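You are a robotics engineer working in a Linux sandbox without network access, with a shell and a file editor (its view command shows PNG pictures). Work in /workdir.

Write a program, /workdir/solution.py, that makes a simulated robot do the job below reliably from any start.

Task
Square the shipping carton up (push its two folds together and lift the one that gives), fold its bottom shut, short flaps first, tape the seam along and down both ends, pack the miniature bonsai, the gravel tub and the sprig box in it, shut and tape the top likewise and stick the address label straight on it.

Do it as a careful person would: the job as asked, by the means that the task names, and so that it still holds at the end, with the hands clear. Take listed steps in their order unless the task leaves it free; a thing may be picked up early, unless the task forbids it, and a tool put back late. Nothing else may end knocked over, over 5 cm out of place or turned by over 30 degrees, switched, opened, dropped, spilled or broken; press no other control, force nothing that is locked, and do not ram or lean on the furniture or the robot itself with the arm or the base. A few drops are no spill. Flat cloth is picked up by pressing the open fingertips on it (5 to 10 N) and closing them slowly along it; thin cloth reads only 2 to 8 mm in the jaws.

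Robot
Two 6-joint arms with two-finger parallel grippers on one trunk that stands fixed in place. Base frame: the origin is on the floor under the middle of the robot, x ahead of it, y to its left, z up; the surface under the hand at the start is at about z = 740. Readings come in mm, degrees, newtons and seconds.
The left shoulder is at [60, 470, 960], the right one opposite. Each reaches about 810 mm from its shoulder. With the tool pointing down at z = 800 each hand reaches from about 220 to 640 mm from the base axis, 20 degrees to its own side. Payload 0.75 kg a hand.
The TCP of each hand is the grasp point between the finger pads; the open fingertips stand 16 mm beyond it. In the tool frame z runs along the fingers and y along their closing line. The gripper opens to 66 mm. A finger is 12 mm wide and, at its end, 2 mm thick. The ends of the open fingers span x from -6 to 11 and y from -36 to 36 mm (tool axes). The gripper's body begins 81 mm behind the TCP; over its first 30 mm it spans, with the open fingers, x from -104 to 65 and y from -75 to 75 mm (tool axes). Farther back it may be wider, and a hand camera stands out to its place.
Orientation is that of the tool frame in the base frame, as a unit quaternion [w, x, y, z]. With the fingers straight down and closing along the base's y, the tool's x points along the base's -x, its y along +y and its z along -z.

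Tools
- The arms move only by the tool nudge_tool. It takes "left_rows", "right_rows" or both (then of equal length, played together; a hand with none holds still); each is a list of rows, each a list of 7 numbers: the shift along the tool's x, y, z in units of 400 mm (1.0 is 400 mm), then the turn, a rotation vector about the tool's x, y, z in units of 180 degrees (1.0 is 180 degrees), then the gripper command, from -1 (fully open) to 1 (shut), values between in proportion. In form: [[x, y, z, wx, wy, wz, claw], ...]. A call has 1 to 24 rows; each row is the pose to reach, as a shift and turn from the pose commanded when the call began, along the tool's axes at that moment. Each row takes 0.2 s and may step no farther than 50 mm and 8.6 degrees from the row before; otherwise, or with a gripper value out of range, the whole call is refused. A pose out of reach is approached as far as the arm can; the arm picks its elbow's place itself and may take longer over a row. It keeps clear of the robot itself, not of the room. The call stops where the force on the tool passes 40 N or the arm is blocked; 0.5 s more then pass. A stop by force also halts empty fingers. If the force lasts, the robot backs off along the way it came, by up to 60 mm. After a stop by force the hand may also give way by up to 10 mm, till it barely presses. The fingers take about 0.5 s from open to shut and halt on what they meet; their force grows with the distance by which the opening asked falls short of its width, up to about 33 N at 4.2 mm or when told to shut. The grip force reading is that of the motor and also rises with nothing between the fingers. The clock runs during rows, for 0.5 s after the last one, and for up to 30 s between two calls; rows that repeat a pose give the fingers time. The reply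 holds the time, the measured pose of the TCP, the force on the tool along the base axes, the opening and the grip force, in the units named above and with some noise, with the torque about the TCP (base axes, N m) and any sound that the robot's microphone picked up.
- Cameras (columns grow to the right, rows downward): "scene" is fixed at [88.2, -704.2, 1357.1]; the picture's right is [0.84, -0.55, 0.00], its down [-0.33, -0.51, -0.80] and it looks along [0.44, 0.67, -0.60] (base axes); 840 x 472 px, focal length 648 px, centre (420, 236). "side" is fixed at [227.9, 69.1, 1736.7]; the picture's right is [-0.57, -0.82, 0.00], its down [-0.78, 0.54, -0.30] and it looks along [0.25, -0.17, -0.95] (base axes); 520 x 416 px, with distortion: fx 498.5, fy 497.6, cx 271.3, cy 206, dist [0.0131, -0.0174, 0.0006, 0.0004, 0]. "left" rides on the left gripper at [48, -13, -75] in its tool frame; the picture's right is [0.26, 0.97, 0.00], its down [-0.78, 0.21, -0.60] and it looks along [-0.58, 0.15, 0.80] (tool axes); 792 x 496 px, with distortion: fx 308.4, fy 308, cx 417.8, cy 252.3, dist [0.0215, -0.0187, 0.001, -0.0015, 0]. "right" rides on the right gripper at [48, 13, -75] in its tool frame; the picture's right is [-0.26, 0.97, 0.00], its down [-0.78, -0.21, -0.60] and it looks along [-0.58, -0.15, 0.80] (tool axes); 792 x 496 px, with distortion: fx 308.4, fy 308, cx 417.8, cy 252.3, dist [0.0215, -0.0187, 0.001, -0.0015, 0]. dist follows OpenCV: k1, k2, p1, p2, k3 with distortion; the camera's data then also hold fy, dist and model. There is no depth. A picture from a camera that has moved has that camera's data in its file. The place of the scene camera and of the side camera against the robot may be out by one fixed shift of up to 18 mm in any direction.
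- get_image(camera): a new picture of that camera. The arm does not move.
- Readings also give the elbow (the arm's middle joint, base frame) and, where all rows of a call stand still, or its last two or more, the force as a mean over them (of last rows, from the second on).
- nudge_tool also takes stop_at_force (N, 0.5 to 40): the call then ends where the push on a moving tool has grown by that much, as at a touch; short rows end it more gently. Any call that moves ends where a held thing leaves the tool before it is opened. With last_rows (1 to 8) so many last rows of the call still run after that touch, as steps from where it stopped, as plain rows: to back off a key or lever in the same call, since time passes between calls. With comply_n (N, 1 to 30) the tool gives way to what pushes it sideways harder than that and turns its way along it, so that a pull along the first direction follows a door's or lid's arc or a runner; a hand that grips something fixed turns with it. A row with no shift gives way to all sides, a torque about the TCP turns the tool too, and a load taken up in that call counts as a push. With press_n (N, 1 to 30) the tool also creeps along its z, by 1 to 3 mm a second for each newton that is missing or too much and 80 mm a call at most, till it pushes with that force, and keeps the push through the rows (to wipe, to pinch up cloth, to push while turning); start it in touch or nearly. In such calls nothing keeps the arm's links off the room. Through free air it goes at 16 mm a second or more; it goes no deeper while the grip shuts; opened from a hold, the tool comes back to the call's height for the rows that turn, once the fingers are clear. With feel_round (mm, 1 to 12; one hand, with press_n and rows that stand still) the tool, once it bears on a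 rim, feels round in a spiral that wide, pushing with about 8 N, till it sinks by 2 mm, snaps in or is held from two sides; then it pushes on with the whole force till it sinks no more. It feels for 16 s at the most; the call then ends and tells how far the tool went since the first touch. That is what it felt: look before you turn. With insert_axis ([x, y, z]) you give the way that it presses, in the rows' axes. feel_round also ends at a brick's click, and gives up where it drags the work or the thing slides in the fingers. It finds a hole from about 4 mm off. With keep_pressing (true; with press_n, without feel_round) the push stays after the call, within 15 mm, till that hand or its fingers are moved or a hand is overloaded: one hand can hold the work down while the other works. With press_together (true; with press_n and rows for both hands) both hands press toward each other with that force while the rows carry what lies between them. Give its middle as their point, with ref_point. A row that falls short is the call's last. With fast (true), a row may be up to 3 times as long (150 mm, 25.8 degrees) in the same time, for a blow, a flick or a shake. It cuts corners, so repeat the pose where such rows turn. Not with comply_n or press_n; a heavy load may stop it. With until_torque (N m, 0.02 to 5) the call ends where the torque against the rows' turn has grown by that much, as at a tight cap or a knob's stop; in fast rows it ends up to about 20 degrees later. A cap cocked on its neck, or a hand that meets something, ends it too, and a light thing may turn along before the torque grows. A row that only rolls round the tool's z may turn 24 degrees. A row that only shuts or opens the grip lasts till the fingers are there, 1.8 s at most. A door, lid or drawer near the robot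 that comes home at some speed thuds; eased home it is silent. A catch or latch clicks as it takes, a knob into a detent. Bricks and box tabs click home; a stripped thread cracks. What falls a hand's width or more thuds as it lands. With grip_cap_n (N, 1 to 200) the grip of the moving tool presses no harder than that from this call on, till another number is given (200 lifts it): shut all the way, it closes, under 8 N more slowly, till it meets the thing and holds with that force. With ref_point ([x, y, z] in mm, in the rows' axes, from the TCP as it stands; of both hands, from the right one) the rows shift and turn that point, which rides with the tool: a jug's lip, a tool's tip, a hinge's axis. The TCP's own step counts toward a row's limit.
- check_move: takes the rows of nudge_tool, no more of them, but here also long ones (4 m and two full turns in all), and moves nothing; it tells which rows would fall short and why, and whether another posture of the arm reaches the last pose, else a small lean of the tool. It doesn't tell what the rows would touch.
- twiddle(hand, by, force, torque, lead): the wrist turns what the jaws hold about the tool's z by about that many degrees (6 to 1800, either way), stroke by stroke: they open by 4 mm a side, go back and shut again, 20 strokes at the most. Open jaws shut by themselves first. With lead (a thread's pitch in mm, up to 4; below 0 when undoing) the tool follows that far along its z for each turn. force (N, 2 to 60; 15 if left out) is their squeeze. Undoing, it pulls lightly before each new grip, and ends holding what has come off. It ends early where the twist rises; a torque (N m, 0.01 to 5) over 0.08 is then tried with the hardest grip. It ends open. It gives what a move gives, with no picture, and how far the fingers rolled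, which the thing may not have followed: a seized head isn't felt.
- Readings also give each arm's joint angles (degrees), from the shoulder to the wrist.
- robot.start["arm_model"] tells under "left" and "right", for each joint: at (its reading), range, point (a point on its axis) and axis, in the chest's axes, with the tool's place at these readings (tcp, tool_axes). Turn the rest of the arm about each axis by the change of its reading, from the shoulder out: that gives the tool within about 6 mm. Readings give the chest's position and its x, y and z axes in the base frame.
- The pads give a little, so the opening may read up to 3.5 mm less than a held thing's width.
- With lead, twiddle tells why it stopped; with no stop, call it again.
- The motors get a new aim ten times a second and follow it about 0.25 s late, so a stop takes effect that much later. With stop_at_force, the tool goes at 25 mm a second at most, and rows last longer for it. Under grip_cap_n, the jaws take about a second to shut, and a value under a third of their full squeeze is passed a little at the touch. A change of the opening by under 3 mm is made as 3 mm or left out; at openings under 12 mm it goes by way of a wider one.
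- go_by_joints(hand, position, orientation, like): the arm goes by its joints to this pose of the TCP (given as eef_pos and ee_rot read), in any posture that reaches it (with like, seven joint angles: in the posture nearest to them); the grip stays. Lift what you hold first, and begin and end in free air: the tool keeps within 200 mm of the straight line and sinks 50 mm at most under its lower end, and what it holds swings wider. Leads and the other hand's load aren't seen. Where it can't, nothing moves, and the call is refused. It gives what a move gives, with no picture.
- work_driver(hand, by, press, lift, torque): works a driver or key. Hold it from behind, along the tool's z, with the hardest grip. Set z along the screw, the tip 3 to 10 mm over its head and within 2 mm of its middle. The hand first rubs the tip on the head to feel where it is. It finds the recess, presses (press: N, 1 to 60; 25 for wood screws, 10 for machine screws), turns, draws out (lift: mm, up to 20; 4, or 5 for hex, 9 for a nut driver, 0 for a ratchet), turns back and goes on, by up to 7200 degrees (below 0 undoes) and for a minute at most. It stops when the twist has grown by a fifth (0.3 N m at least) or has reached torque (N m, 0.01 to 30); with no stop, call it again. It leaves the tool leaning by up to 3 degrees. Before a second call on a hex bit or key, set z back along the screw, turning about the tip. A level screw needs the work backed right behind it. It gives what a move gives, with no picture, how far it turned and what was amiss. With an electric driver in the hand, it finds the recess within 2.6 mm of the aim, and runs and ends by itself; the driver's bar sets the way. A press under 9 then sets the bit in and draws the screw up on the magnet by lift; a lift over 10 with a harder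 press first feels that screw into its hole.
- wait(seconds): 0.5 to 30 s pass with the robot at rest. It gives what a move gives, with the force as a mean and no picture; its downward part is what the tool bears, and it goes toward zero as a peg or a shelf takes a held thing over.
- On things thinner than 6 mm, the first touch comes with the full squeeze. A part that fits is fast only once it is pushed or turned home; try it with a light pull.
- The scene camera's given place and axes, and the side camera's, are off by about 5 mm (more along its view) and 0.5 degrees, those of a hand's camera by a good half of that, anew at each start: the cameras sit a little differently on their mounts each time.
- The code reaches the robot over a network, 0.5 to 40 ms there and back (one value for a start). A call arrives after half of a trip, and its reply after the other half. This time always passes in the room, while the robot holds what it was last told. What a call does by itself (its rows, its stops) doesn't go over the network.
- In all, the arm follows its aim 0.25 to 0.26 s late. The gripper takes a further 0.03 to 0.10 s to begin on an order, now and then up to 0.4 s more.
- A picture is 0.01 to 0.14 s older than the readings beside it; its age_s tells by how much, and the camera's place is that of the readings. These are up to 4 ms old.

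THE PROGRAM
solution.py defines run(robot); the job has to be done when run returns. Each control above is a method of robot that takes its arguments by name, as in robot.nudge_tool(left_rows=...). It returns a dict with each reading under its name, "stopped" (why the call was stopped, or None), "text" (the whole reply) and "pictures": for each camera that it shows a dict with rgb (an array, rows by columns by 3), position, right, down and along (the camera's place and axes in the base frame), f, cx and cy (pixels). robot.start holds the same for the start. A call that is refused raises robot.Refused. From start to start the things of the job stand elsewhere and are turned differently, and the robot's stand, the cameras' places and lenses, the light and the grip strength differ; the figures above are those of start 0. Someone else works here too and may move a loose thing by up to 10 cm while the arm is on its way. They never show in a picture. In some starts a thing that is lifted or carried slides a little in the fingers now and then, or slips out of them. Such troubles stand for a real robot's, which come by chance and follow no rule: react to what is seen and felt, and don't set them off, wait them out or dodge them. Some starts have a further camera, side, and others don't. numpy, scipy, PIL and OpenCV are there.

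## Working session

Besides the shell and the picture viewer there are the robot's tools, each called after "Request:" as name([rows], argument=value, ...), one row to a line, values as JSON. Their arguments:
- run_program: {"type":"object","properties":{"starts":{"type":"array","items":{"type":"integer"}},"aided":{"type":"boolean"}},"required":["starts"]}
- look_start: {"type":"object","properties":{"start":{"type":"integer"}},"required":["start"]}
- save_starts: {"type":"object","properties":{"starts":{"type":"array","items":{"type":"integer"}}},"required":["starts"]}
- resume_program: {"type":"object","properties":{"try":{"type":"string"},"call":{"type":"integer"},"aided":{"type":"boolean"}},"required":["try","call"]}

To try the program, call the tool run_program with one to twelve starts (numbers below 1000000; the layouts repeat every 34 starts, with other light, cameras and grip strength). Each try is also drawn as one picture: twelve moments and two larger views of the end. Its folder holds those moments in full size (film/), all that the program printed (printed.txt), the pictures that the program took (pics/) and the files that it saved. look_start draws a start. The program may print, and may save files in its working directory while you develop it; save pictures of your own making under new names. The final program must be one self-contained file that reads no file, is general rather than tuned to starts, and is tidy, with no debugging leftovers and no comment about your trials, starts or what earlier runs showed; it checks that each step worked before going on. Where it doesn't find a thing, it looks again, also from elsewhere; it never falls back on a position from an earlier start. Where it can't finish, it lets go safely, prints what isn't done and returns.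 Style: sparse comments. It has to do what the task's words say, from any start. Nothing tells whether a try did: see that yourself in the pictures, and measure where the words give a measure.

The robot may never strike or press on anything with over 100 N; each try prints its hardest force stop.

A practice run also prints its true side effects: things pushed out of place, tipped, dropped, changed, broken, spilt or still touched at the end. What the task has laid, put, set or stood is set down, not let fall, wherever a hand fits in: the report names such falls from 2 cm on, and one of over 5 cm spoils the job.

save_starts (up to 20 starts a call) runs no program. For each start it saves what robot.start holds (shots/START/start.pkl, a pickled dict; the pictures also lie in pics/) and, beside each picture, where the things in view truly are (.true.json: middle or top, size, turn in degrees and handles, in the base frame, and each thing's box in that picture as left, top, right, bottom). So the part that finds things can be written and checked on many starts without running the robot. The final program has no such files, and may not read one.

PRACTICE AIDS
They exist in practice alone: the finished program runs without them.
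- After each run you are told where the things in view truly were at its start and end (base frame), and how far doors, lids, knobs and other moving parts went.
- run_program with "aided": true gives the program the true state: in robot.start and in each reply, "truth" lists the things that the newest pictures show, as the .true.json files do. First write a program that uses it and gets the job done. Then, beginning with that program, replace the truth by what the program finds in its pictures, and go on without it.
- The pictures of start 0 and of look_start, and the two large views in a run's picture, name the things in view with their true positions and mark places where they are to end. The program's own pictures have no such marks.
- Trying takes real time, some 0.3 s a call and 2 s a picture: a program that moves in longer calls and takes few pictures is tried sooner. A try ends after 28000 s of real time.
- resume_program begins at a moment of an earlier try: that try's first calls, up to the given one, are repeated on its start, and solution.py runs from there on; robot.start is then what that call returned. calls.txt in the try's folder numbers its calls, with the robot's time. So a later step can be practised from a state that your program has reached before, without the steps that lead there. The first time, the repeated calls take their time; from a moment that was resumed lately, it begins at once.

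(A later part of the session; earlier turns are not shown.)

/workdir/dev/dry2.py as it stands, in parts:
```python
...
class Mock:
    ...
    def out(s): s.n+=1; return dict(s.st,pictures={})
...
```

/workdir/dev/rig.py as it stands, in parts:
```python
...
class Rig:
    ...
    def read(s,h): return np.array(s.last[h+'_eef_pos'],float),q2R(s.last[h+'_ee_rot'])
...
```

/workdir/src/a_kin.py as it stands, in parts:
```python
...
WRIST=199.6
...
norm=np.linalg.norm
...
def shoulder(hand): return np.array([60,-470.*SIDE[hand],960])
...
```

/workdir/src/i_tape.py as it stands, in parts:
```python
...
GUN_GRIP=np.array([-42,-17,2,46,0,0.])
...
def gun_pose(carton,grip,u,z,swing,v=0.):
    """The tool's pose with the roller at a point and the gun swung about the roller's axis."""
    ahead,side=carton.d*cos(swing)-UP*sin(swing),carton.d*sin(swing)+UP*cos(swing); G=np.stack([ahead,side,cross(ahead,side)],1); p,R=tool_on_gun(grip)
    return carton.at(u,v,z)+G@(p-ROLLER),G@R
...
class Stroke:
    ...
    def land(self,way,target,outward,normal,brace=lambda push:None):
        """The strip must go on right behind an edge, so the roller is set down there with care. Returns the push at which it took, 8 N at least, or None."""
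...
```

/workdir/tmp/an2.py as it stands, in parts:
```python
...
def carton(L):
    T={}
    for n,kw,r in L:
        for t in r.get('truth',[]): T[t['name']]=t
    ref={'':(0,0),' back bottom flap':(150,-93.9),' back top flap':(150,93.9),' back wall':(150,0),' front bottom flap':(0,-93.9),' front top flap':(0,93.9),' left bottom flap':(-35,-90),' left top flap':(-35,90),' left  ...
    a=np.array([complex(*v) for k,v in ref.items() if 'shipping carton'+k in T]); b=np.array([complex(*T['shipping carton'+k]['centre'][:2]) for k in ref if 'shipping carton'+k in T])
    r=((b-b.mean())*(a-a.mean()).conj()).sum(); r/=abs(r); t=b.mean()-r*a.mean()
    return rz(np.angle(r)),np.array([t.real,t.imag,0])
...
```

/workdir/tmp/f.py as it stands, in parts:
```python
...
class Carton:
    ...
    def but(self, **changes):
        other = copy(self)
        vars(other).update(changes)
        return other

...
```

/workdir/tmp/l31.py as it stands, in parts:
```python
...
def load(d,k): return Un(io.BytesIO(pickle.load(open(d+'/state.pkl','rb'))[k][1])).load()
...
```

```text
truly, parts that move: shipping carton front bottom flap turns from 90 (shut) to 0 (open) degrees: 0 at the start, -5.2 to 90.3 on the way, 90.2 at the end; shipping carton left bottom flap turns from 90 (shut) to 0 (open) degrees: 0 at the start, -0.1 to 141.2 on the way, 90 at the end; shipping carton back bottom flap turns from 90 (shut) to 0 (open) degrees: 0 at the start, -3.6 to 90.3 on the way, 90.3 at the end; shipping carton left wall turns from 90 (shut) to 0 (open) degrees: 2 at the start, 2 to 132.9 on the way, 87.9 at the end; shipping carton right bottom flap turns from 90 (shut) to 0 (open) degrees: -0 at the start, -1.5 to 141.3 on the way, 90 at the end; shipping carton back wall turns from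 90 (shut) to 0 (open) degrees: 178 at the start, 47.1 to 178 on the way, 92.1 at the end; shipping carton right wall turns from 90 (shut) to 0 (open) degrees: 2 at the start, 2 to 132.9 on the way, 87.9 at the end; shipping carton left top flap turns from 90 (shut) to 0 (open) degrees: 0 at the start, -3.4 to 0.1 on the way, -1 at the end

start 110: the program ran to its end; ended at 629 s after 518 calls; force stops 0; side effects: post gun is still touched; picture: runs/145_start110/film.png
truly, at the start (base frame, mm): shipping carton middle [420.0, -168.0, 742.0], turned -91.0 degrees; miniature bonsai middle [497.0, 26.0, 783.0], turned -38.0 degrees; shipping carton inside top [371.0, -167.0, 818.0], turned -91.0 degrees; gravel tub middle [311.0, -4.0, 771.0], turned -116.0 degrees; sprig box middle [422.0, 232.0, 757.0], turned 98.0 degrees; address label middle [531.0, 196.0, 815.0], turned -62.0 degrees; shipping carton left bottom flap middle [331.0, -131.0, 748.0], turned to 0.0 degrees (shut 90.0, open 0.0); shipping carton front bottom flap middle [327.0, -166.0, 742.0], turned to 0.0 degrees (shut 90.0, open 0.0); shipping carton left wall middle [421.0, -132.0, 748.0], turned to 2.0 degrees (shut 90.0, open 0.0); shipping carton back bottom flap middle [325.0, -316.0, 751.0], turned to 0.0 degrees (shut 90.0, open 0.0); label feeder middle [554.0, 208.0, 777.0], turned -62.0 degrees; shipping carton left top flap middle [511.0, -134.0, 748.0], turned to 0.0 degrees (shut 90.0, open 0.0); shipping carton back wall middle [419.0, -317.0, 751.0], turned to 178.0 degrees (shut 90.0, open 0.0); shipping carton front top flap middle [514.0, -169.0, 742.0], turned to 0.0 degrees (shut 90.0, open 0.0); shipping carton back top flap middle [512.0,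 -319.0, 751.0], turned to 0.0 degrees (shut 90.0, open 0.0)
truly, at the end (base frame, mm): miniature bonsai middle [530.0, 359.0, 783.0], turned -6.0 degrees; shipping carton inside top [425.0, -180.0, 921.0], turned -36.0 degrees; gravel tub middle [346.0, 319.0, 771.0], turned -81.0 degrees; sprig box middle [426.0, 312.0, 757.0], turned 107.0 degrees; address label middle [531.0, 196.0, 815.0], turned -62.0 degrees; red tape gun middle [541.0, -388.0, 1167.0], turned 121.0 degrees; shipping carton left bottom flap middle [367.0, -139.0, 923.0], turned to 90.0 degrees (shut 90.0, open 0.0); shipping carton back bottom flap middle [451.0, -151.0, 927.0], turned to 90.3 degrees (shut 90.0, open 0.0); shipping carton left wall middle [337.0, -115.0, 871.0], turned to 88.3 degrees (shut 90.0, open 0.0); shipping carton back wall middle [474.0, -121.0, 871.0], turned to 91.7 degrees (shut 90.0, open 0.0); shipping carton front bottom flap middle [402.0, -211.0, 927.0], turned to 90.2 degrees (shut 90.0, open 0.0); shipping carton left top flap middle [337.0, -115.0, 782.0], turned to 0.0 degrees (shut 90.0, open 0.0); shipping carton back top flap middle [474.0, -120.0, 778.0], turned to -1.4 degrees (shut 90.0, open 0.0); shipping carton front top flap middle [380.0, -242.0, 778.0], turned to 0.3 degrees (shut 90.0, open 0.0); label feeder middle [554.0, 208.0, 777.0], turned -62.0 degrees
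truly, parts that move: shipping carton left bottom flap turns from 90 (shut) to 0 (open) degrees: 0 at the start, 0 to 141.5 on the way, 90 at the end; shipping carton front bottom flap turns from 90 (shut) to 0 (open) degrees: 0 at the start, -3.5 to 90.3 on the way, 90.2 at the end; shipping carton left wall turns from 90 (shut) to 0 (open) degrees: 2 at the start, 2 to 135 on the way, 88.3 at the end; shipping carton back bottom flap turns from 90 (shut) to 0 (open) degrees: 0 at the start, -4 to 90.3 on the way, 90.3 at the end; shipping carton left top flap turns from 90 (shut) to 0 (open) degrees: 0 at the start, 0 to 0 on the way, 0 at the end; shipping carton back wall turns from 90 (shut) to 0 (open) degrees: 178 at the start, 45 to 178 on the way, 91.7 at the end; shipping carton front top flap turns from 90 (shut) to 0 (open) degrees: 0 at the start, 0 to 3.6 on the way, 0.3 at the end; shipping carton back top flap turns from 90 (shut) to 0 (open) degrees: 0 at the start, -5.7 to 2.3 on the way, -1.4 at the end

start 228: the program ran to its end; ended at 659 s after 550 calls; force stops 0; side effects: post gun is still touched; picture: runs/145_start228/film.png
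truly, at the start (base frame, mm): shipping carton middle [405.0, -145.0, 742.0], turned -79.0 degrees; miniature bonsai middle [574.0, 261.0, 783.0], turned -52.0 degrees; shipping carton inside top [356.0, -154.0, 818.0], turned -79.0 degrees; gravel tub middle [466.0, 97.0, 771.0], turned -175.0 degrees; sprig box middle [371.0, 109.0, 757.0], turned 163.0 degrees; address label middle [585.0, 113.0, 815.0], turned -114.0 degrees; shipping carton left bottom flap middle [310.0, -127.0, 748.0], turned to 0.0 degrees (shut 90.0, open 0.0); shipping carton front bottom flap middle [313.0, -162.0, 742.0], turned to 0.0 degrees (shut 90.0, open 0.0); shipping carton left wall middle [399.0, -110.0, 748.0], turned to 2.0 degrees (shut 90.0, open 0.0); shipping carton back bottom flap middle [340.0, -309.0, 751.0], turned to 0.0 degrees (shut 90.0, open 0.0); shipping carton left top flap middle [487.0, -94.0, 748.0], turned to 0.0 degrees (shut 90.0, open 0.0); shipping carton back wall middle [433.0, -292.0, 751.0], turned to 178.0 degrees (shut 90.0, open 0.0); shipping carton front top flap middle [497.0, -128.0, 742.0], turned to 0.0 degrees (shut 90.0, open 0.0); shipping carton back top flap middle [525.0, -275.0, 751.0], turned to 0.0 degrees (shut 90.0, open 0.0)
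truly, at the end (base frame, mm): shipping carton middle [362.0, -223.0, 871.0], turned -38.0 degrees; miniature bonsai middle [547.0, 306.0, 783.0], turned -48.0 degrees; shipping carton inside top [410.0, -163.0, 921.0], turned -38.0 degrees; gravel tub middle [469.0, 398.0, 771.0], turned -142.0 degrees; sprig box middle [365.0, 309.0, 757.0], turned -174.0 degrees; address label middle [585.0, 113.0, 815.0], turned -114.0 degrees; red tape gun middle [567.0, -309.0, 1162.0], turned 122.0 degrees; shipping carton left bottom flap middle [353.0, -120.0, 923.0], turned to 90.0 degrees (shut 90.0, open 0.0); shipping carton back bottom flap middle [438.0, -136.0, 927.0], turned to 90.3 degrees (shut 90.0, open 0.0); shipping carton front bottom flap middle [386.0, -193.0, 927.0], turned to 90.2 degrees (shut 90.0, open 0.0); shipping carton left wall middle [324.0, -95.0, 871.0], turned to 87.8 degrees (shut 90.0, open 0.0); shipping carton back wall middle [461.0, -106.0, 871.0], turned to 92.2 degrees (shut 90.0, open 0.0); shipping carton left top flap middle [324.0, -95.0, 782.0], turned to 0.0 degrees (shut 90.0, open 0.0); shipping carton back top flap middle [461.0, -106.0, 778.0], turned to 1.4 degrees (shut 90.0, open 0.0); shipping carton front top flap middle [363.0, -222.0, 778.0], turned to 1.1 degrees (shut 90.0, open 0.0); label feeder middle [608.0, 103.0, 777.0], turned -114.0 degrees
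truly, parts that move: shipping carton left bottom flap turns from 90 (shut) to 0 (open) degrees: 0 at the start, 0 to 141.3 on the way, 90 at the end; shipping carton front bottom flap turns from 90 (shut) to 0 (open) degrees: 0 at the start, -5 to 90.3 on the way, 90.2 at the end; shipping carton left wall turns from 90 (shut) to 0 (open) degrees: 2 at the start, 2 to 134.3 on the way, 87.8 at the end; shipping carton back bottom flap turns from 90 (shut) to 0 (open) degrees: 0 at the start, -7.2 to 90.3 on the way, 90.3 at the end; shipping carton left top flap turns from 90 (shut) to 0 (open) degrees: 0 at the start, 0 to 0 on the way, 0 at the end; shipping carton back wall turns from 90 (shut) to 0 (open) degrees: 178 at the start, 45.7 to 178 on the way, 92.2 at the end; shipping carton front top flap turns from 90 (shut) to 0 (open) degrees: 0 at the start, -0.9 to 2.3 on the way, 1.1 at the end; shipping carton back top flap turns from 90 (shut) to 0 (open) degrees: 0 at the start, -0.1 to 3.7 on the way, 1.4 at the end

start 230: the program ran to its end; ended at 929 s after 792 calls; force stops 0; side effects: post gun is still touched; post gun does not stay where it was left; picture: runs/145_start230/film.png
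truly, at the start (base frame, mm): miniature bonsai middle [299.0, -10.0, 783.0], turned 30.0 degrees; shipping carton inside top [486.0, -216.0, 818.0], turned -94.0 degrees; gravel tub middle [360.0, 81.0, 771.0], turned 124.0 degrees; sprig box middle [495.0, -29.0, 757.0], turned -11.0 degrees; address label middle [547.0, 102.0, 815.0], turned -93.0 degrees; shipping carton back bottom flap middle [433.0, -363.0, 751.0], turned to 0.0 degrees (shut 90.0, open 0.0); shipping carton front bottom flap middle [442.0, -213.0, 742.0], turned to 0.0 degrees (shut 90.0, open 0.0); shipping carton left bottom flap middle [448.0, -179.0, 748.0], turned to 0.0 degrees (shut 90.0, open 0.0); shipping carton right bottom flap middle [434.0, -398.0, 744.0], turned to -0.0 degrees (shut 90.0, open 0.0); label feeder middle [573.0, 101.0, 777.0], turned -93.0 degrees; shipping carton back wall middle [526.0, -369.0, 751.0], turned to 178.0 degrees (shut 90.0, open 0.0); shipping carton left wall middle [538.0, -184.0, 748.0], turned to 2.0 degrees (shut 90.0, open 0.0); shipping carton right wall middle [524.0, -404.0, 744.0], turned to 2.0 degrees (shut 90.0, open 0.0); shipping carton back top flap middle [620.0, -375.0, 751.0], turned to 0.0 degrees (shut 90.0, open 0.0); shipping carton left top flap middle [628.0, -190.0, 748.0], turned to 0.0 degrees (shut 90.0, open 0.0); shipping carton front top flap middle [630.0, -226.0, 742.0], turned to 0.0 degrees (shut 90.0, open 0.0)
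truly, at the end (base frame, mm): shipping carton middle [354.0, -232.0, 871.0], turned -35.0 degrees; miniature bonsai middle [298.0, 237.0, 783.0], turned 80.0 degrees; shipping carton inside top [398.0, -170.0, 921.0], turned -35.0 degrees; gravel tub middle [359.0, 289.0, 771.0], turned 149.0 degrees; sprig box middle [501.0, 287.0, 757.0], turned 16.0 degrees; address label middle [547.0, 102.0, 815.0], turned -93.0 degrees; red tape gun middle [545.0, -322.0, 1168.0], turned 139.0 degrees; shipping carton left bottom flap middle [339.0, -130.0, 923.0], turned to 90.0 degrees (shut 90.0, open 0.0); shipping carton back bottom flap middle [425.0, -142.0, 927.0], turned to 90.3 degrees (shut 90.0, open 0.0); shipping carton left wall middle [309.0, -107.0, 871.0], turned to 87.5 degrees (shut 90.0, open 0.0); shipping carton front bottom flap middle [376.0, -201.0, 927.0], turned to 90.2 degrees (shut 90.0, open 0.0); shipping carton back wall middle [447.0, -110.0, 871.0], turned to 92.5 degrees (shut 90.0, open 0.0); shipping carton right bottom flap middle [462.0, -213.0, 923.0], turned to 90.0 degrees (shut 90.0, open 0.0); shipping carton left top flap middle [309.0, -107.0, 782.0], turned to 0.3 degrees (shut 90.0, open 0.0); shipping carton right wall middle [492.0, -236.0, 871.0], turned to 87.5 degrees (shut 90.0, open 0.0); shipping carton back top flap middle [447.0, -110.0, 778.0], turned to -0.1 degrees (shut 90.0, open 0.0)
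truly, parts that move: shipping carton back bottom flap turns from 90 (shut) to 0 (open) degrees: 0 at the start, -5.6 to 90.3 on the way, 90.3 at the end; shipping carton front bottom flap turns from 90 (shut) to 0 (open) degrees: 0 at the start, -3.2 to 90.3 on the way, 90.2 at the end; shipping carton left bottom flap turns from 90 (shut) to 0 (open) degrees: 0 at the start, 0 to 141.2 on the way, 90 at the end; shipping carton right bottom flap turns from 90 (shut) to 0 (open) degrees: -0 at the start, -0.8 to 141.3 on the way, 90 at the end; shipping carton back wall turns from 90 (shut) to 0 (open) degrees: 178 at the start, 46 to 178 on the way, 92.5 at the end; shipping carton left wall turns from 90 (shut) to 0 (open) degrees: 2 at the start, 2 to 134 on the way, 87.5 at the end; shipping carton right wall turns from 90 (shut) to 0 (open) degrees: 2 at the start, 2 to 134 on the way, 87.5 at the end; shipping carton back top flap turns from 90 (shut) to 0 (open) degrees: 0 at the start, -1.5 to 2.5 on the way, -0.1 at the end

start 229: the program ran to its end; ended at 656 s after 559 calls; force stops 0; side effects: post gun is still touched; picture: runs/145_start229/film.png
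truly, at the start (base frame, mm): shipping carton middle [444.0, -36.0, 742.0], turned -66.0 degrees; miniature bonsai middle [597.0, 117.0, 783.0], turned -108.0 degrees; shipping carton inside top [399.0, -56.0, 818.0], turned -66.0 degrees; gravel tub middle [386.0, 292.0, 771.0], turned 151.0 degrees; sprig box middle [349.0, 172.0, 757.0], turned -178.0 degrees; address label middle [587.0, 261.0, 815.0], turned -111.0 degrees; shipping carton left bottom flap middle [348.0, -40.0, 748.0], turned to 0.0 degrees (shut 90.0, open 0.0); shipping carton front bottom flap middle [358.0, -74.0, 742.0], turned to 0.0 degrees (shut 90.0, open 0.0); shipping carton left wall middle [430.0, -4.0, 748.0], turned to 2.0 degrees (shut 90.0, open 0.0); shipping carton back bottom flap middle [419.0, -211.0, 751.0], turned to 0.0 degrees (shut 90.0, open 0.0); shipping carton back wall middle [505.0, -173.0, 751.0], turned to 178.0 degrees (shut 90.0, open 0.0); shipping carton left top flap middle [512.0, 33.0, 748.0], turned to 0.0 degrees (shut 90.0, open 0.0); shipping carton right bottom flap middle [437.0, -241.0, 744.0], turned to -0.0 degrees (shut 90.0, open 0.0); shipping carton front top flap middle [530.0, 3.0, 742.0], turned to 0.0 degrees (shut 90.0, open 0.0); shipping carton right wall middle [520.0, -205.0, 744.0], turned to 2.0 degrees (shut 90.0, open 0.0); label feeder middle [611.0, 252.0, 777.0], turned -111.0 degrees
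truly, at the end (base frame, mm): shipping carton middle [306.0, -217.0, 871.0], turned -50.0 degrees; miniature bonsai middle [511.0, 367.0, 783.0], turned -147.0 degrees; shipping carton inside top [365.0, -167.0, 921.0], turned -50.0 degrees; gravel tub middle [409.0, 309.0, 771.0], turned 155.0 degrees; sprig box middle [300.0, 372.0, 757.0], turned -156.0 degrees; address label middle [587.0, 261.0, 815.0], turned -111.0 degrees; red tape gun middle [529.0, -380.0, 1164.0], turned 103.0 degrees; shipping carton left bottom flap middle [318.0, -114.0, 923.0], turned to 90.0 degrees (shut 90.0, open 0.0); shipping carton back bottom flap middle [398.0, -147.0, 927.0], turned to 90.3 degrees (shut 90.0, open 0.0); shipping carton front bottom flap middle [335.0, -192.0, 927.0], turned to 90.2 degrees (shut 90.0, open 0.0); shipping carton left wall middle [294.0, -84.0, 871.0], turned to 87.5 degrees (shut 90.0, open 0.0); shipping carton back wall middle [427.0, -122.0, 871.0], turned to 92.5 degrees (shut 90.0, open 0.0); shipping carton right bottom flap middle [415.0, -224.0, 923.0], turned to 90.0 degrees (shut 90.0, open 0.0); shipping carton left top flap middle [294.0, -84.0, 782.0], turned to -0.4 degrees (shut 90.0, open 0.0); shipping carton right wall middle [439.0, -254.0, 871.0], turned to 87.5 degrees (shut 90.0, open 0.0); shipping carton back top flap middle [427.0, -122.0, 778.0], turned to 0.1 degrees (shut 90.0, open 0.0)
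truly, parts that move: shipping carton left bottom flap turns from 90 (shut) to 0 (open) degrees: 0 at the start, -0.3 to 140.8 on the way, 90 at the end; shipping carton front bottom flap turns from 90 (shut) to 0 (open) degrees: 0 at the start, -5 to 90.3 on the way, 90.2 at the end; shipping carton left wall turns from 90 (shut) to 0 (open) degrees: 2 at the start, 2 to 134.3 on the way, 87.5 at the end; shipping carton back bottom flap turns from 90 (shut) to 0 (open) degrees: 0 at the start, -4.5 to 90.3 on the way, 90.3 at the end; shipping carton back wall turns from 90 (shut) to 0 (open) degrees: 178 at the start, 45.7 to 178 on the way, 92.5 at the end; shipping carton left top flap turns from 90 (shut) to 0 (open) degrees: 0 at the start, -8.1 to 0.4 on the way, -0.4 at the end; shipping carton right bottom flap turns from 90 (shut) to 0 (open) degrees: -0 at the start, -0.3 to 141.2 on the way, 90 at the end; shipping carton front top flap turns from 90 (shut) to 0 (open) degrees: 0 at the start, -0.2 to 12.5 on the way, 2.9 at the end

start 253: the program ran to its end; ended at 646 s after 529 calls; force stops 0; side effects: post gun is still touched; picture: runs/145_start253/film.png
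truly, at the start (base frame, mm): shipping carton middle [394.0, -117.0, 742.0], turned -85.0 degrees; miniature bonsai middle [432.0, 63.0, 783.0], turned 2.0 degrees; shipping carton inside top [345.0, -122.0, 818.0], turned -85.0 degrees; gravel tub middle [539.0, 153.0, 771.0], turned -123.0 degrees; sprig box middle [383.0, 191.0, 757.0], turned 101.0 degrees; address label middle [660.0, 99.0, 815.0], turned -98.0 degrees; shipping carton back wall middle [407.0, -267.0, 751.0], turned to 178.0 degrees (shut 90.0, open 0.0); shipping carton back bottom flap middle [314.0, -275.0, 751.0], turned to 0.0 degrees (shut 90.0, open 0.0); shipping carton left wall middle [391.0, -82.0, 748.0], turned to 2.0 degrees (shut 90.0, open 0.0); shipping carton front bottom flap middle [301.0, -126.0, 742.0], turned to 0.0 degrees (shut 90.0, open 0.0); shipping carton left bottom flap middle [301.0, -90.0, 748.0], turned to 0.0 degrees (shut 90.0, open 0.0); shipping carton back top flap middle [501.0, -258.0, 751.0], turned to 0.0 degrees (shut 90.0, open 0.0); shipping carton front top flap middle [488.0, -109.0, 742.0], turned to 0.0 degrees (shut 90.0, open 0.0); shipping carton left top flap middle [481.0, -74.0, 748.0], turned to 0.0 degrees (shut 90.0, open 0.0); label feeder middle [686.0, 95.0, 777.0], turned -98.0 degrees; red tape gun middle [505.0, -500.0, 769.0], turned -4.0 degrees
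truly, at the end (base frame, mm): shipping carton middle [371.0, -224.0, 871.0], turned -42.0 degrees; miniature bonsai middle [455.0, 416.0, 783.0], turned 41.0 degrees; shipping carton inside top [423.0, -167.0, 921.0], turned -42.0 degrees; gravel tub middle [535.0, 315.0, 771.0], turned -108.0 degrees; sprig box middle [384.0, 312.0, 757.0], turned 116.0 degrees; address label middle [660.0, 99.0, 815.0], turned -98.0 degrees; red tape gun middle [558.0, -337.0, 1165.0], turned 158.0 degrees; shipping carton left bottom flap middle [369.0, -120.0, 923.0], turned to 89.9 degrees (shut 90.0, open 0.0); shipping carton back bottom flap middle [453.0, -142.0, 927.0], turned to 89.9 degrees (shut 90.0, open 0.0); shipping carton left wall middle [342.0, -94.0, 871.0], turned to 87.9 degrees (shut 90.0, open 0.0); shipping carton back wall middle [478.0, -114.0, 871.0], turned to 92.1 degrees (shut 90.0, open 0.0); shipping carton front bottom flap middle [397.0, -196.0, 927.0], turned to 90.2 degrees (shut 90.0, open 0.0); shipping carton right bottom flap middle [480.0, -218.0, 923.0], turned to 89.9 degrees (shut 90.0, open 0.0); shipping carton left top flap middle [343.0, -94.0, 782.0], turned to 1.1 degrees (shut 90.0, open 0.0); shipping carton back top flap middle [478.0, -115.0, 778.0], turned to 1.3 degrees (shut 90.0, open 0.0); shipping carton right wall middle [508.0, -244.0, 871.0], turned to 87.9 degrees (shut 90.0, open 0.0)
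truly, parts that move: shipping carton back wall turns from 90 (shut) to 0 (open) degrees: 178 at the start, 47.6 to 178 on the way, 92.1 at the end; shipping carton back bottom flap turns from 90 (shut) to 0 (open) degrees: 0 at the start, -5.1 to 90.3 on the way, 89.9 at the end; shipping carton left wall turns from 90 (shut) to 0 (open) degrees: 2 at the start, 2 to 132.3 on the way, 87.9 at the end; shipping carton front bottom flap turns from 90 (shut) to 0 (open) degrees: 0 at the start, -4 to 90.3 on the way, 90.2 at the end; shipping carton left bottom flap turns from 90 (shut) to 0 (open) degrees: 0 at the start, 0 to 140.8 on the way, 89.9 at the end; shipping carton back top flap turns from 90 (shut) to 0 (open) degrees: 0 at the start, -0.4 to 8.6 on the way, 1.3 at the end; shipping carton front top flap turns from 90 (shut) to 0 (open) degrees: 0 at the start, -3 to 3.7 on the way, 1.2 at the end; shipping carton left top flap turns from 90 (shut) to 0 (open) degrees: 0 at the start, 0 to 1.6 on the way, 1.1 at the end

start 270: the program ran to its end; ended at 910 s after 724 calls; force stops 0; side effects: post gun is still touched; picture: runs/145_start270/film.png
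truly, at the start (base frame, mm): miniature bonsai middle [324.0, -3.0, 783.0], turned -133.0 degrees; shipping carton inside top [494.0, -199.0, 818.0], turned -82.0 degrees; gravel tub middle [474.0, 196.0, 771.0], turned -79.0 degrees; sprig box middle [419.0, 4.0, 757.0], turned 110.0 degrees; address label middle [578.0, 81.0, 815.0], turned -74.0 degrees; label feeder middle [603.0, 89.0, 777.0], turned -74.0 degrees; shipping carton left bottom flap middle [450.0, -169.0, 748.0], turned to 0.0 degrees (shut 90.0, open 0.0); shipping carton front bottom flap middle [451.0, -205.0, 742.0], turned to 0.0 degrees (shut 90.0, open 0.0); shipping carton left wall middle [539.0, -157.0, 748.0], turned to 2.0 degrees (shut 90.0, open 0.0); shipping carton back bottom flap middle [471.0, -353.0, 751.0], turned to 0.0 degrees (shut 90.0, open 0.0)
truly, at the end (base frame, mm): shipping carton middle [339.0, -223.0, 871.0], turned -45.0 degrees; miniature bonsai middle [313.0, 299.0, 783.0], turned -106.0 degrees; shipping carton inside top [393.0, -169.0, 921.0], turned -45.0 degrees; gravel tub middle [468.0, 298.0, 771.0], turned -67.0 degrees; sprig box middle [556.0, 299.0, 757.0], turned -157.0 degrees; address label middle [578.0, 81.0, 815.0], turned -74.0 degrees; red tape gun middle [526.0, -336.0, 1172.0], turned 130.0 degrees; shipping carton left bottom flap middle [340.0, -113.0, 923.0], turned to 89.9 degrees (shut 90.0, open 0.0); shipping carton back bottom flap middle [416.0, -137.0, 927.0], turned to 90.3 degrees (shut 90.0, open 0.0); shipping carton left wall middle [312.0, -87.0, 871.0], turned to 92.4 degrees (shut 90.0, open 0.0); shipping carton front bottom flap middle [366.0, -196.0, 927.0], turned to 90.2 degrees (shut 90.0, open 0.0); shipping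 carton back wall middle [443.0, -110.0, 871.0], turned to 87.6 degrees (shut 90.0, open 0.0); shipping carton right bottom flap middle [442.0, -220.0, 923.0], turned to 89.9 degrees (shut 90.0, open 0.0); shipping carton left top flap middle [312.0, -87.0, 782.0], turned to 0.1 degrees (shut 90.0, open 0.0); shipping carton right wall middle [470.0, -246.0, 871.0], turned to 92.4 degrees (shut 90.0, open 0.0); shipping carton back top flap middle [443.0, -110.0, 778.0], turned to 1.1 degrees (shut 90.0, open 0.0)
truly, parts that move: shipping carton left bottom flap turns from 90 (shut) to 0 (open) degrees: 0 at the start, 0 to 141.1 on the way, 89.9 at the end; shipping carton front bottom flap turns from 90 (shut) to 0 (open) degrees: 0 at the start, -3.2 to 90.3 on the way, 90.2 at the end; shipping carton left wall turns from 90 (shut) to 0 (open) degrees: 2 at the start, 2 to 134.3 on the way, 92.4 at the end; shipping carton back bottom flap turns from 90 (shut) to 0 (open) degrees: 0 at the start, -4 to 90.3 on the way, 90.3 at the end; shipping carton right bottom flap turns from 90 (shut) to 0 (open) degrees: -0 at the start, -0 to 140.5 on the way, 89.9 at the end; shipping carton back wall turns from 90 (shut) to 0 (open) degrees: 178 at the start, 45.7 to 178 on the way, 87.6 at the end; shipping carton right wall turns from 90 (shut) to 0 (open) degrees: 2 at the start, 2 to 134.3 on the way, 92.4 at the end; shipping carton right top flap turns from 90 (shut) to 0 (open) degrees: -0 at the start, -0 to 0.1 on the way, 0.1 at the end

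start 106: the program ran to its end; ended at 629 s after 525 calls; force stops 0; side effects: post gun is still touched; picture: runs/145_start106/film.png
truly, at the start (base frame, mm): shipping carton middle [409.0, -143.0, 742.0], turned -81.0 degrees; miniature bonsai middle [468.0, 251.0, 783.0], turned 105.0 degrees; shipping carton inside top [360.0, -150.0, 818.0], turned -81.0 degrees; gravel tub middle [618.0, 220.0, 771.0], turned 66.0 degrees; sprig box middle [481.0, 154.0, 757.0], turned -13.0 degrees; address label middle [660.0, 108.0, 815.0], turned -91.0 degrees; shipping carton left bottom flap middle [315.0, -122.0, 748.0], turned to 0.0 degrees (shut 90.0, open 0.0); shipping carton front bottom flap middle [316.0, -157.0, 742.0], turned to 0.0 degrees (shut 90.0, open 0.0); shipping carton left wall middle [404.0, -108.0, 748.0], turned to 2.0 degrees (shut 90.0, open 0.0); shipping carton left top flap middle [493.0, -95.0, 748.0], turned to 0.0 degrees (shut 90.0, open 0.0); shipping carton back bottom flap middle [339.0, -305.0, 751.0], turned to 0.0 degrees (shut 90.0, open 0.0); shipping carton front top flap middle [502.0, -129.0, 742.0], turned to 0.0 degrees (shut 90.0, open 0.0); shipping carton back wall middle [432.0, -291.0, 751.0], turned to 178.0 degrees (shut 90.0, open 0.0); shipping carton right bottom flap middle [348.0, -339.0, 744.0], turned to -0.0 degrees (shut 90.0, open 0.0); shipping carton right wall middle [437.0, -326.0, 744.0], turned to 2.0 degrees (shut 90.0, open 0.0); shipping carton back top flap middle [524.0, -277.0, 751.0], turned to 0.0 degrees (shut 90.0, open 0.0)
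truly, at the end (base frame, mm): shipping carton middle [350.0, -228.0, 871.0], turned -44.0 degrees; miniature bonsai middle [495.0, 314.0, 783.0], turned 113.0 degrees; shipping carton inside top [403.0, -173.0, 921.0], turned -44.0 degrees; gravel tub middle [545.0, 414.0, 771.0], turned 84.0 degrees; sprig box middle [366.0, 311.0, 757.0], turned -4.0 degrees; address label middle [660.0, 108.0, 815.0], turned -91.0 degrees; red tape gun middle [551.0, -335.0, 1162.0], turned 126.0 degrees; shipping carton left bottom flap middle [351.0, -125.0, 923.0], turned to 90.0 degrees (shut 90.0, open 0.0); shipping carton back bottom flap middle [434.0, -150.0, 927.0], turned to 90.3 degrees (shut 90.0, open 0.0); shipping carton left wall middle [325.0, -98.0, 871.0], turned to 87.5 degrees (shut 90.0, open 0.0); shipping carton front bottom flap middle [376.0, -201.0, 927.0], turned to 90.2 degrees (shut 90.0, open 0.0); shipping carton back wall middle [461.0, -122.0, 871.0], turned to 92.5 degrees (shut 90.0, open 0.0); shipping carton right bottom flap middle [459.0, -225.0, 923.0], turned to 90.0 degrees (shut 90.0, open 0.0); shipping carton left top flap middle [325.0, -98.0, 782.0], turned to 0.0 degrees (shut 90.0, open 0.0); shipping carton back top flap middle [461.0, -123.0, 778.0], turned to 0.6 degrees (shut 90.0, open 0.0); shipping carton right wall middle [486.0, -253.0, 871.0], turned to 87.5 degrees (shut 90.0, open 0.0)
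truly, parts that move: shipping carton left bottom flap turns from 90 (shut) to 0 (open) degrees: 0 at the start, 0 to 141.1 on the way, 90 at the end; shipping carton front bottom flap turns from 90 (shut) to 0 (open) degrees: 0 at the start, -3.6 to 90.3 on the way, 90.2 at the end; shipping carton left wall turns from 90 (shut) to 0 (open) degrees: 2 at the start, 2 to 133.9 on the way, 87.5 at the end; shipping carton left top flap turns from 90 (shut) to 0 (open) degrees: 0 at the start, 0 to 0 on the way, 0 at the end; shipping carton back bottom flap turns from 90 (shut) to 0 (open) degrees: 0 at the start, -5 to 90.3 on the way, 90.3 at the end; shipping carton front top flap turns from 90 (shut) to 0 (open) degrees: 0 at the start, 0 to 2.6 on the way, 1.2 at the end; shipping carton back wall turns from 90 (shut) to 0 (open) degrees: 178 at the start, 46.1 to 178 on the way, 92.5 at the end; shipping carton right bottom flap turns from 90 (shut) to 0 (open) degrees: -0 at the start, -1.8 to 140.9 on the way, 90 at the end
```

```bash
cd /workdir; grep -H Trouble runs/145*/out.txt | cut -c9-140; python3 tmp/land.py 'runs/145*'; python3 - <<'E'
import pickle,numpy as np
np.set_printoptions(suppress=True,precision=0,linewidth=170)
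R=pickle.load(open('/workdir/tmp/land.pkl','rb')); last=None
for r in R:
    if r['key'][2] in(33,32,56):
        if r['key'][0]==-134: print('\n'+r['f'][9:],r['k'],end=': ')
        print('%d|%d,%d,%d/%d f%.0f r%d'%(r['key'][3],r['true'][0],r['true'][1],r['true'][2],r['est'][0],r['grip'][5],r['rips']),end='  ')
E
echo; sed -n '/== 6/,$p' runs/145_start303/out.txt | grep -v "hold\|station\|pinch" | cut -c1-135 | head -90
```

```text
_start230/out.txt:Trouble in the step "tape the bottom": the tape gun is stuck
_start270/out.txt:Trouble in the step "tape the bottom": the right hand cannot reach [ 542. -401. 1113.]
_start303/out.txt:Trouble in the step "tape the bottom": the right hand cannot reach [ 617. -357. 1114.]
_start303/out.txt:Trouble in the step "tape the bottom": the right hand cannot reach [ 611. -359. 1113.]
_start303/out.txt:Trouble in the step "tape the bottom": the right hand cannot reach [ 615. -363. 1113.]
_start303/out.txt:Trouble in the step "tape the bottom": the right hand cannot reach [ 608. -360. 1113.]
_start303/out.txt:Trouble in the step "tape the bottom": stopped in row 8 (right hand): the held thing left the tool; the commanded 
_start303/out.txt:Trouble in the step "tape the bottom": the right hand cannot reach [ 600. -371. 1115.]
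211

106 485: 0|-138,0,38/-139 f0 r15  2|-123,-1,48/-124 f0 r15  4|-122,-3,48/-123 f1 r15  6|-122,-2,43/-122 f3 r15  8|-124,-4,35/-120 f6 r16  10|-123,-4,39/-121 f7 r16  10|-123,-3,30/-124 f8 r17  10|-122,0,14/-124 f9 r18  9|-126,-10,14/-128 f10 r18  
110 471: 0|-131,2,47/-132 f-0 r15  2|-122,-1,45/-124 f0 r15  4|-121,-2,49/-123 f1 r15  6|-122,-1,46/-123 f2 r16  8|-123,0,44/-123 f4 r16  10|-123,0,42/-122 f6 r16  10|-122,0,44/-123 f7 r16  11|-124,-4,45/-122 f7 r16  11|-124,-3,31/-125 f9 r17  11|-132,-3,13/-111 f10 r17  10|-138,-12,19/-113 f10 r17  
228 510: 0|-135,2,42/-134 f-1 r16  2|-122,0,48/-121 f-1 r16  4|-123,-1,47/-122 f0 r16  6|-122,1,44/-121 f2 r17  8|-125,0,39/-119 f3 r17  10|-122,1,39/-121 f6 r17  10|-121,2,31/-121 f6 r18  10|-122,0,11/-120 f6 r19  9|-125,0,13/-124 f7 r19  
229 519: 0|-139,0,33/-140 f-0 r15  2|-123,-2,46/-125 f0 r15  4|-123,1,42/-125 f2 r15  6|-123,5,40/-123 f5 r15  8|-122,0,41/-124 f6 r16  10|-124,-7,40/-130 f9 r16  10|-126,-12,27/-131 f12 r17  10|-130,-30,10/-132 f14 r18  9|-136,-21,11/-138 f17 r18  
230 547: 0|-129,0,46/-130 f0 r15  2|-124,0,42/-124 f1 r15  4|-123,0,45/-124 f2 r15  6|-122,1,46/-123 f4 r15  8|-123,1,42/-120 f6 r16  10|-121,1,44/-118 f6 r16  10|-122,2,44/-118 f6 r16  11|-122,2,52/-116 f6 r16  
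230 745: 0|-135,-7,39/-138 f0 r15  2|-122,-8,44/-126 f0 r15  4|-124,-8,44/-125 f1 r15  6|-123,-7,45/-125 f2 r15  8|-124,-5,38/-121 f6 r16  10|-123,-10,42/-116 f6 r16  10|-122,-10,43/-115 f5 r16  11|-123,-8,45/-114 f6 r16  11|-123,-10,26/-114 f5 r17  11|-125,-9,7/-113 f6 r18  10|-129,-11,14/-115 f6 r18  
253 489: 0|-132,-1,43/-132 f-0 r14  2|-122,-4,46/-122 f-0 r14  4|-122,-5,45/-123 f1 r14  6|-123,-3,42/-122 f2 r14  8|-122,-3,37/-121 f6 r15  10|-123,-7,38/-122 f7 r15  10|-124,-8,29/-124 f9 r16  10|-127,-25,13/-125 f10 r17  9|-133,-28,14/-134 f11 r17  
270 677: 0|-127,4,54/-129 f0 r15  2|-125,1,46/-125 f0 r15  4|-124,2,49/-124 f1 r15  6|-124,2,47/-122 f2 r15  8|-125,4,42/-121 f5 r16  10|-124,1,44/-116 f5 r16  10|-125,-1,49/-116 f5 r16  11|-123,0,50/-116 f5 r16  11|-123,0,35/-116 f5 r17  11|-124,-1,14/-115 f5 r18  10|-129,-1,19/-121 f6 r19  
337 563: 0|-131,-1,46/-126 f-2 r14  2|-130,-6,46/-123 f-2 r14  4|-124,-3,46/-117 f-2 r14  6|-124,-4,44/-115 f-1 r14  8|-122,-2,43/-113 f-0 r14  10|-122,-1,42/-116 f3 r15  10|-123,0,26/-115 f5 r16  10|-125,-1,13/-107 f5 r17  9|-130,-6,16/-111 f5 r17  
371 571: 0|-131,2,42/-134 f-0 r16  2|-122,-1,48/-126 f-0 r16  4|-122,1,47/-126 f0 r16  6|-124,0,44/-126 f2 r17  8|-121,0,44/-125 f3 r17  10|-123,0,41/-125 f6 r17  10|-122,1,32/-124 f6 r18  10|-123,1,12/-124 f6 r19  9|-125,0,13/-126 f6 r19  
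== 6 tape the bottom #376 rss 330 cpu 47
388 track 3 <434,-164,-49.4 s89.0 87,85,41,40> 81 0.6 |T 439,-162 y-50 t90 kb39 kt1 fb40 lb87 lw89 rb87
409 track 3 <436,-162,-47.2 s87.4 90,90,90,90> 88 0.8 |T 441,-159 y-48 t90 kb90 kt4 fb90 lb90 lw88 rb90
413 gun 584,-518,4.4 50,6 |T 588,-515,769 y4 t0
418 opening 23
420 grip -43,-18,-0.3,33,0,0.4
Trouble in the step "tape the bottom": the right hand cannot reach [ 617. -357. 1114.]
tape:1535 lay_tape:1348 travel:285
436 gun back 0.9,-0.3,-0.6 |T 590,-515,769 y4 t0
451 review <434,-163,-47.7 s87.4 90,90,53,53> 87 |T 439,-160 y-48 t90 kb53 fb53 ft2 lb89 lw88 rb89
460 track 3 <435,-162,-47.7 s87.8 90,90,53,53> 92 0.5 |T 439,-160 y-48 t90 kb53 kt2 fb53 ft2 lb89 lw88 rb89
465 slide <435,-162,-47.7 s87.8 90,90,53,53> <435,-165,-50.0 s87.4 90,90,53,53> 0 -1.7,-17.3,-34,-50,-67
471 track 3 <435,-165,-50.1 s87.6 90,90,53,53> 93 0.5 |T 438,-164 y-50 t90 kb53 fb53 ft1 lb89 lw88 rb89
482 track 3 <434,-166,-50.1 s87.3 90,90,53,53> 88 1 |T 438,-164 y-50 t90 kb53 fb53 ft1 lb89 lw88 rb89
499 track 3 <432,-163,-47.5 s87.4 90,90,90,90> 86 1.1 |T 436,-162 y-48 t90 kb90 kt2 fb90 ft2 lb90 lw87
503 gun 585,-518,3.6 50,6 |T 590,-515,769 y4 t0
508 opening 23
510 grip -43,-18,0.8,33,0,0.3
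Trouble in the step "tape the bottom": the right hand cannot reach [ 611. -359. 1113.]
tape:1535 lay_tape:1348 travel:285
526 gun back 0.6,0.2,-0.4 |T 590,-515,769 y4 t0
541 review <431,-164,-48.3 s87.2 90,90,53,54> 89 |T 436,-162 y-48 t90 kb53 fb53 ft2 lb89 lw87 rb89
549 track 3 <432,-163,-48.3 s87.6 90,90,53,54> 93 0.5 |T 436,-162 y-48 t90 kb53 fb53 ft2 lb89 lw87 rb89
554 slide <432,-163,-48.3 s87.6 90,90,53,54> <435,-165,-50.0 s87.2 90,90,53,54> 0 -3.7,-18.4,-35,-51,-68
563 track 3 <435,-164,-49.8 s87.5 90,90,54,54> 92 0.5 |T 439,-163 y-50 t90 kb53 fb53 ft1 lb89 lw87 rb89
574 track 3 <434,-165,-49.7 s87.1 90,90,54,54> 89 1 |T 439,-163 y-50 t90 kb53 fb53 ft1 lb89 lw87 rb89
593 track 3 <441,-162,-48.9 s87.9 90,90,90,90> 80 1.1 |T 446,-161 y-49 t90 kb90 kt3 fb90 lb90 lw88
598 gun 585,-517,3.9 50,6 |T 590,-515,769 y4 t0
604 opening 22
606 grip -43,-17.9,0.4,33,0,0.2
Trouble in the step "tape the bottom": the right hand cannot reach [ 615. -363. 1113.]
tape:1535 lay_tape:1348 travel:285
621 gun back 2.1,0.3,-0.1 |T 591,-515,769 y4 t0
636 review <441,-165,-48.3 s87.1 90,90,53,91> 83 |T 446,-162 y-48 t90 kb53 fb53 ft1 lb89 lw88 rb89
641 track 3 <441,-164,-48.6 s87.7 90,90,90,90> 82 0.5 |T 446,-162 y-48 t90 kt2 fb53 ft1 lb89 lw88 rb89
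645 0 l:-1.3,-2.3,5 r:-1.2,0.5,0.6 |T 444,-162 y-47 t90 kb53 kt1 ft1 lb89 lw87 rb89
647 3 l:-1.6,-2.7,4.4 r:-0.1,0.8,1.3 |T 442,-162 y-47 t90 kb53 ft1 lb89 lw87 rb89
649 6 l:-1.2,-2.7,4.4 r:-0.2,0.7,1.1 |T 441,-162 y-48 t90 kb53 ft1 lb89 lw87 rb89
651 8 l:-1.8,-2.5,4.3 r:0.4,1.2,1.5 |T 440,-162 y-48 t90 kb53 fb53 ft1 lb89 lw87 rb89
653 10 l:-2.6,-2.6,4.5 r:-0.8,0.7,1.3 |T 438,-163 y-48 t90 kb53 ft1 lb89 lw87 rb89
655 12 l:-2.8,-2.8,4.2 r:-0.6,1.3,1.6 |T 437,-163 y-48 t90 kb53 ft1 lb89 lw87 rb89
660 track 3 <431,-163,-49.3 s87.5 90,90,90,90> 86 0.5 |T 435,-161 y-49 t90 kb53 fb53 lb89 lw87 rb89
665 track 3 <430,-163,-49.2 s87.5 90,90,90,90> 83 0.7 |T 435,-161 y-49 t90 kb53 fb53 lb89 lw87 rb89
684 track 3 <432,-161,-48.5 s87.5 90,90,90,90> 89 0.6 |T 436,-160 y-48 t90 kb90 fb90 lb90 lw87 rb90
687 gun 586,-518,4.1 50,6 |T 591,-515,769 y4 t0
692 opening 22
694 grip -43,-18.1,0.3,33,0,0.4
Trouble in the step "tape the bottom": the right hand cannot reach [ 608. -360. 1113.]
tape:1535 lay_tape:1348 travel:285
710 gun back 1,-1.3,-0.4 |T 589,-517,769 y4 t0
725 review <430,-158,-46.3 s87.3 90,90,53,54> 92 |T 435,-156 y-46 t90 kb53 fb53 ft1 lb89 lw87 rb89
733 track 3 <431,-158,-46.4 s87.4 90,90,53,54> 91 0.5 |T 435,-156 y-46 t90 kb53 kt1 fb53 ft1 lb89 lw87 rb89
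738 slide <431,-158,-46.4 s87.4 90,90,53,54> <435,-165,-50.0 s87.3 90,90,53,54> 0 -6.6,-20,-37,-53,-70
745 track 3 <435,-165,-50.1 s87.5 90,90,54,54> 91 0.5 |T 439,-163 y-50 t90 kb53 fb53 ft1 lb89 lw87 rb89
756 track 3 <434,-166,-50.1 s87.1 90,90,54,54> 87 1 |T 439,-163 y-50 t90 kb53 fb53 ft1 lb89 lw87 rb89
773 track 3 <434,-163,-49.1 s87.0 90,90,90,90> 87 1.1 |T 439,-162 y-50 t90 kb90 kt2 fb90 ft1 lb90 lw87
777 gun 585,-519,3.9 50,6 |T 589,-517,769 y4 t0
782 opening 22
Trouble in the step "tape the bottom": stopped in row 8 (right hand): the held thing left the tool; the commanded pose is now the measu
tape:1535 take_gun:1230 move:225 play:208 check:218
807 review <434,-164,-50.2 s87.2 89,90,53,54> 91 |T 439,-162 y-50 t90 kb53 fb53 ft1 lb89 lw87 rb89
818 track 3 <434,-165,-50.2 s86.6 89,90,53,54> 88 1 |T 439,-162 y-50 t90 kb53 kt2 fb53 ft1 lb89 lw87 rb89
838 track 3 <434,-162,-50.2 s86.9 90,90,90,90> 84 1.1 |T 439,-160 y-51 t90 kb90 kt2 fb90 ft1 lb90 lw87
842 gun 561,-536,-0.9 50,6 |T 566,-533,769 y-1 t0
846 opening 23
848 grip -44,-17.6,6,29,-0.1,0.3
Trouble in the step "tape the bottom": the right hand cannot reach [ 600. -371. 1115.]
tape:1535 lay_tape:1348 travel:285
864 gun back 5.9,0.5,-0.3 |T 595,-515,769 y4 t0
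Not done: tape the bottom, put the tape gun back, turn the carton over, spread the top flaps, pack the sprig box, pack the gravel tub, 
end 866 1159.0
```

```bash
cd /workdir; head -7 tmp/l31.py > tmp/l32.py; cat >> tmp/l32.py <<'E'
rig=load('runs/144_start303',6)
keys=[(150,92,118),(145,70,118),(140,70,112),(142,12,141),(138,12,141),(142,12,136),(142,12,131),(125,44,131),(128,54,129),(133,79,124),(103,69,124),(-134,74,33),(-134,44,33),(-126,10,32),(-126,12,56),(-142,20,55),(150,179,110),(120,150,100)]
print(keys)
for x,y,h,p in((435,-165,-50,33),(436,-162,-47.2,33),(441,-162,-48.9,33),(434,-162,-50.2,29),(444,-157,-47.5,33),(380,-175,-50,33),(380,-175,-50,46)):
    c=rig.carton.but(x=x,y=y,head=h); g=np.r_[GUN_GRIP[:3],p,0,0]
    print(x,y,h,p,[int((592-norm((lambda P:P[0]-P[1][:,2]*WRIST-shoulder('right'))(gun_pose(c,g,*k))))*.7) for k in keys])
E
python3 tmp/l32.py; python3 - <<'E'
import glob,re
for f in sorted(glob.glob('/workdir/runs/1[2-4]*/out.txt')):
    v=[float(m.group(1).split(',')[3]) for m in re.finditer(r'\d+ 142,12,141,0,0 rol \S+ grip (\S+)',open(f).read())][::2]
    if v and min(v)<38: print(f[14:-8],v,end='; ')
E
echo; sed -n '/== 6/,/Trouble/p' runs/145_start270/out.txt | grep -v "hold" | cut -c1-135; grep -B3 Trouble runs/145_start230/out.txt | cut -c1-150
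```

```text
[(150, 92, 118), (145, 70, 118), (140, 70, 112), (142, 12, 141), (138, 12, 141), (142, 12, 136), (142, 12, 131), (125, 44, 131), (128, 54, 129), (133, 79, 124), (103, 69, 124), (-134, 74, 33), (-134, 44, 33), (-126, 10, 32), (-126, 12, 56), (-142, 20, 55), (150, 179, 110), (120, 150, 100)]
435 -165 -50 33 [-1, 8, 16, 0, 1, 5, 10, 11, 9, 4, 20, 3, 10, 19, 45, 35, -30, 0]
436 -162 -47.2 33 [-11, -2, 6, -12, -10, -7, 0, 0, -1, -5, 10, 12, 19, 29, 52, 43, -38, -7]
441 -162 -48.9 33 [-8, 0, 9, -8, -6, -3, 2, 3, 1, -2, 13, 5, 12, 22, 46, 36, -36, -5]
434 -162 -50.2 29 [-9, 0, 8, -7, -5, -1, 3, 4, 2, -2, 12, -8, -1, 7, 33, 24, -38, -8]
444 -157 -47.5 33 [-15, -5, 2, -16, -14, -10, -4, -3, -5, -9, 6, 8, 15, 24, 47, 38, -42, -10]
380 -175 -50 33 [30, 40, 48, 35, 37, 40, 46, 46, 44, 37, 54, 9, 16, 26, 57, 46, -1, 27]
380 -175 -50 46 [60, 70, 78, 64, 66, 69, 75, 76, 74, 67, 84, 39, 46, 56, 87, 75, 27, 57]
122_start103 [33.0, 50.0]; 122_start105 [31.0, 34.0]; 122_start106 [33.0, 34.0]; 122_start128 [34.0, 51.0]; 123_start111 [35.0, 35.0]; 123_start118 [34.0, 33.0]; 123_start132 [34.0, 49.0]; 127_start219 [36.0, 35.0]; 127_start221 [35.0, 34.0]; 132_start226 [34.0, 34.0]; 132_start229 [35.0, 34.0]; 132_start230 [33.0, 33.0]; 132_start231 [36.0, 36.0]; 134_start233 [28.0, 33.0]; 134_start235 [35.0, 30.0]; 135_start246 [49.0, 36.0]; 135_start250 [33.0, 33.0]; 135_start253 [35.0, 35.0]; 138_start298 [34.0, 34.0]; 139_start270 [32.0, 35.0]; 139_start275 [33.0, 43.0]; 139_start280 [36.0, 49.0]; 145_start106 [34.0]; 145_start229 [35.0]; 145_start230 [34.0, 34.0]; 145_start253 [35.0]; 145_start270 [31.0]; 
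== 6 tape the bottom #411 rss 321 cpu 136
422 track 3 <389,-190,-48.1 s89.1 85,85,43,37> 93 0.6 |T 399,-194 y-49 t90 kb40 kt1 fb40 ft1 lb87 lw89 rb87
448 track 3 <390,-183,-56.0 s90.1 90,90,90,90> 92 0.7 |T 398,-188 y-56 t90 kb73 kt6 fb89 lb90 lw89 rb90
451 gun 500,-592,35 50,0 |T 501,-598,769 y35 t0
459 opening 22
461 grip -42,-17.9,-4.1,35,0,0.3
Trouble in the step "tape the bottom": the right hand cannot reach [ 542. -401. 1113.]
559 -126,44,33,10,0 rol -118,-1.6,43 grip -44,-21,2.7,34,0.1,5.7 trim 0,3.7,3.3 rips 16 
562 -126,47,33,10,0 rol -118,-1.5,44 grip -44,-21,2.9,34,0,5.6 trim 0,4.5,4.7 rips 16 
565 -126,50,33,11,0 rol -116,-0.9,53 grip -44,-22,2.9,34,0.1,5.6 trim 0,4.7,4.5 rips 16 
Trouble in the step "tape the bottom": the tape gun is stuck
```

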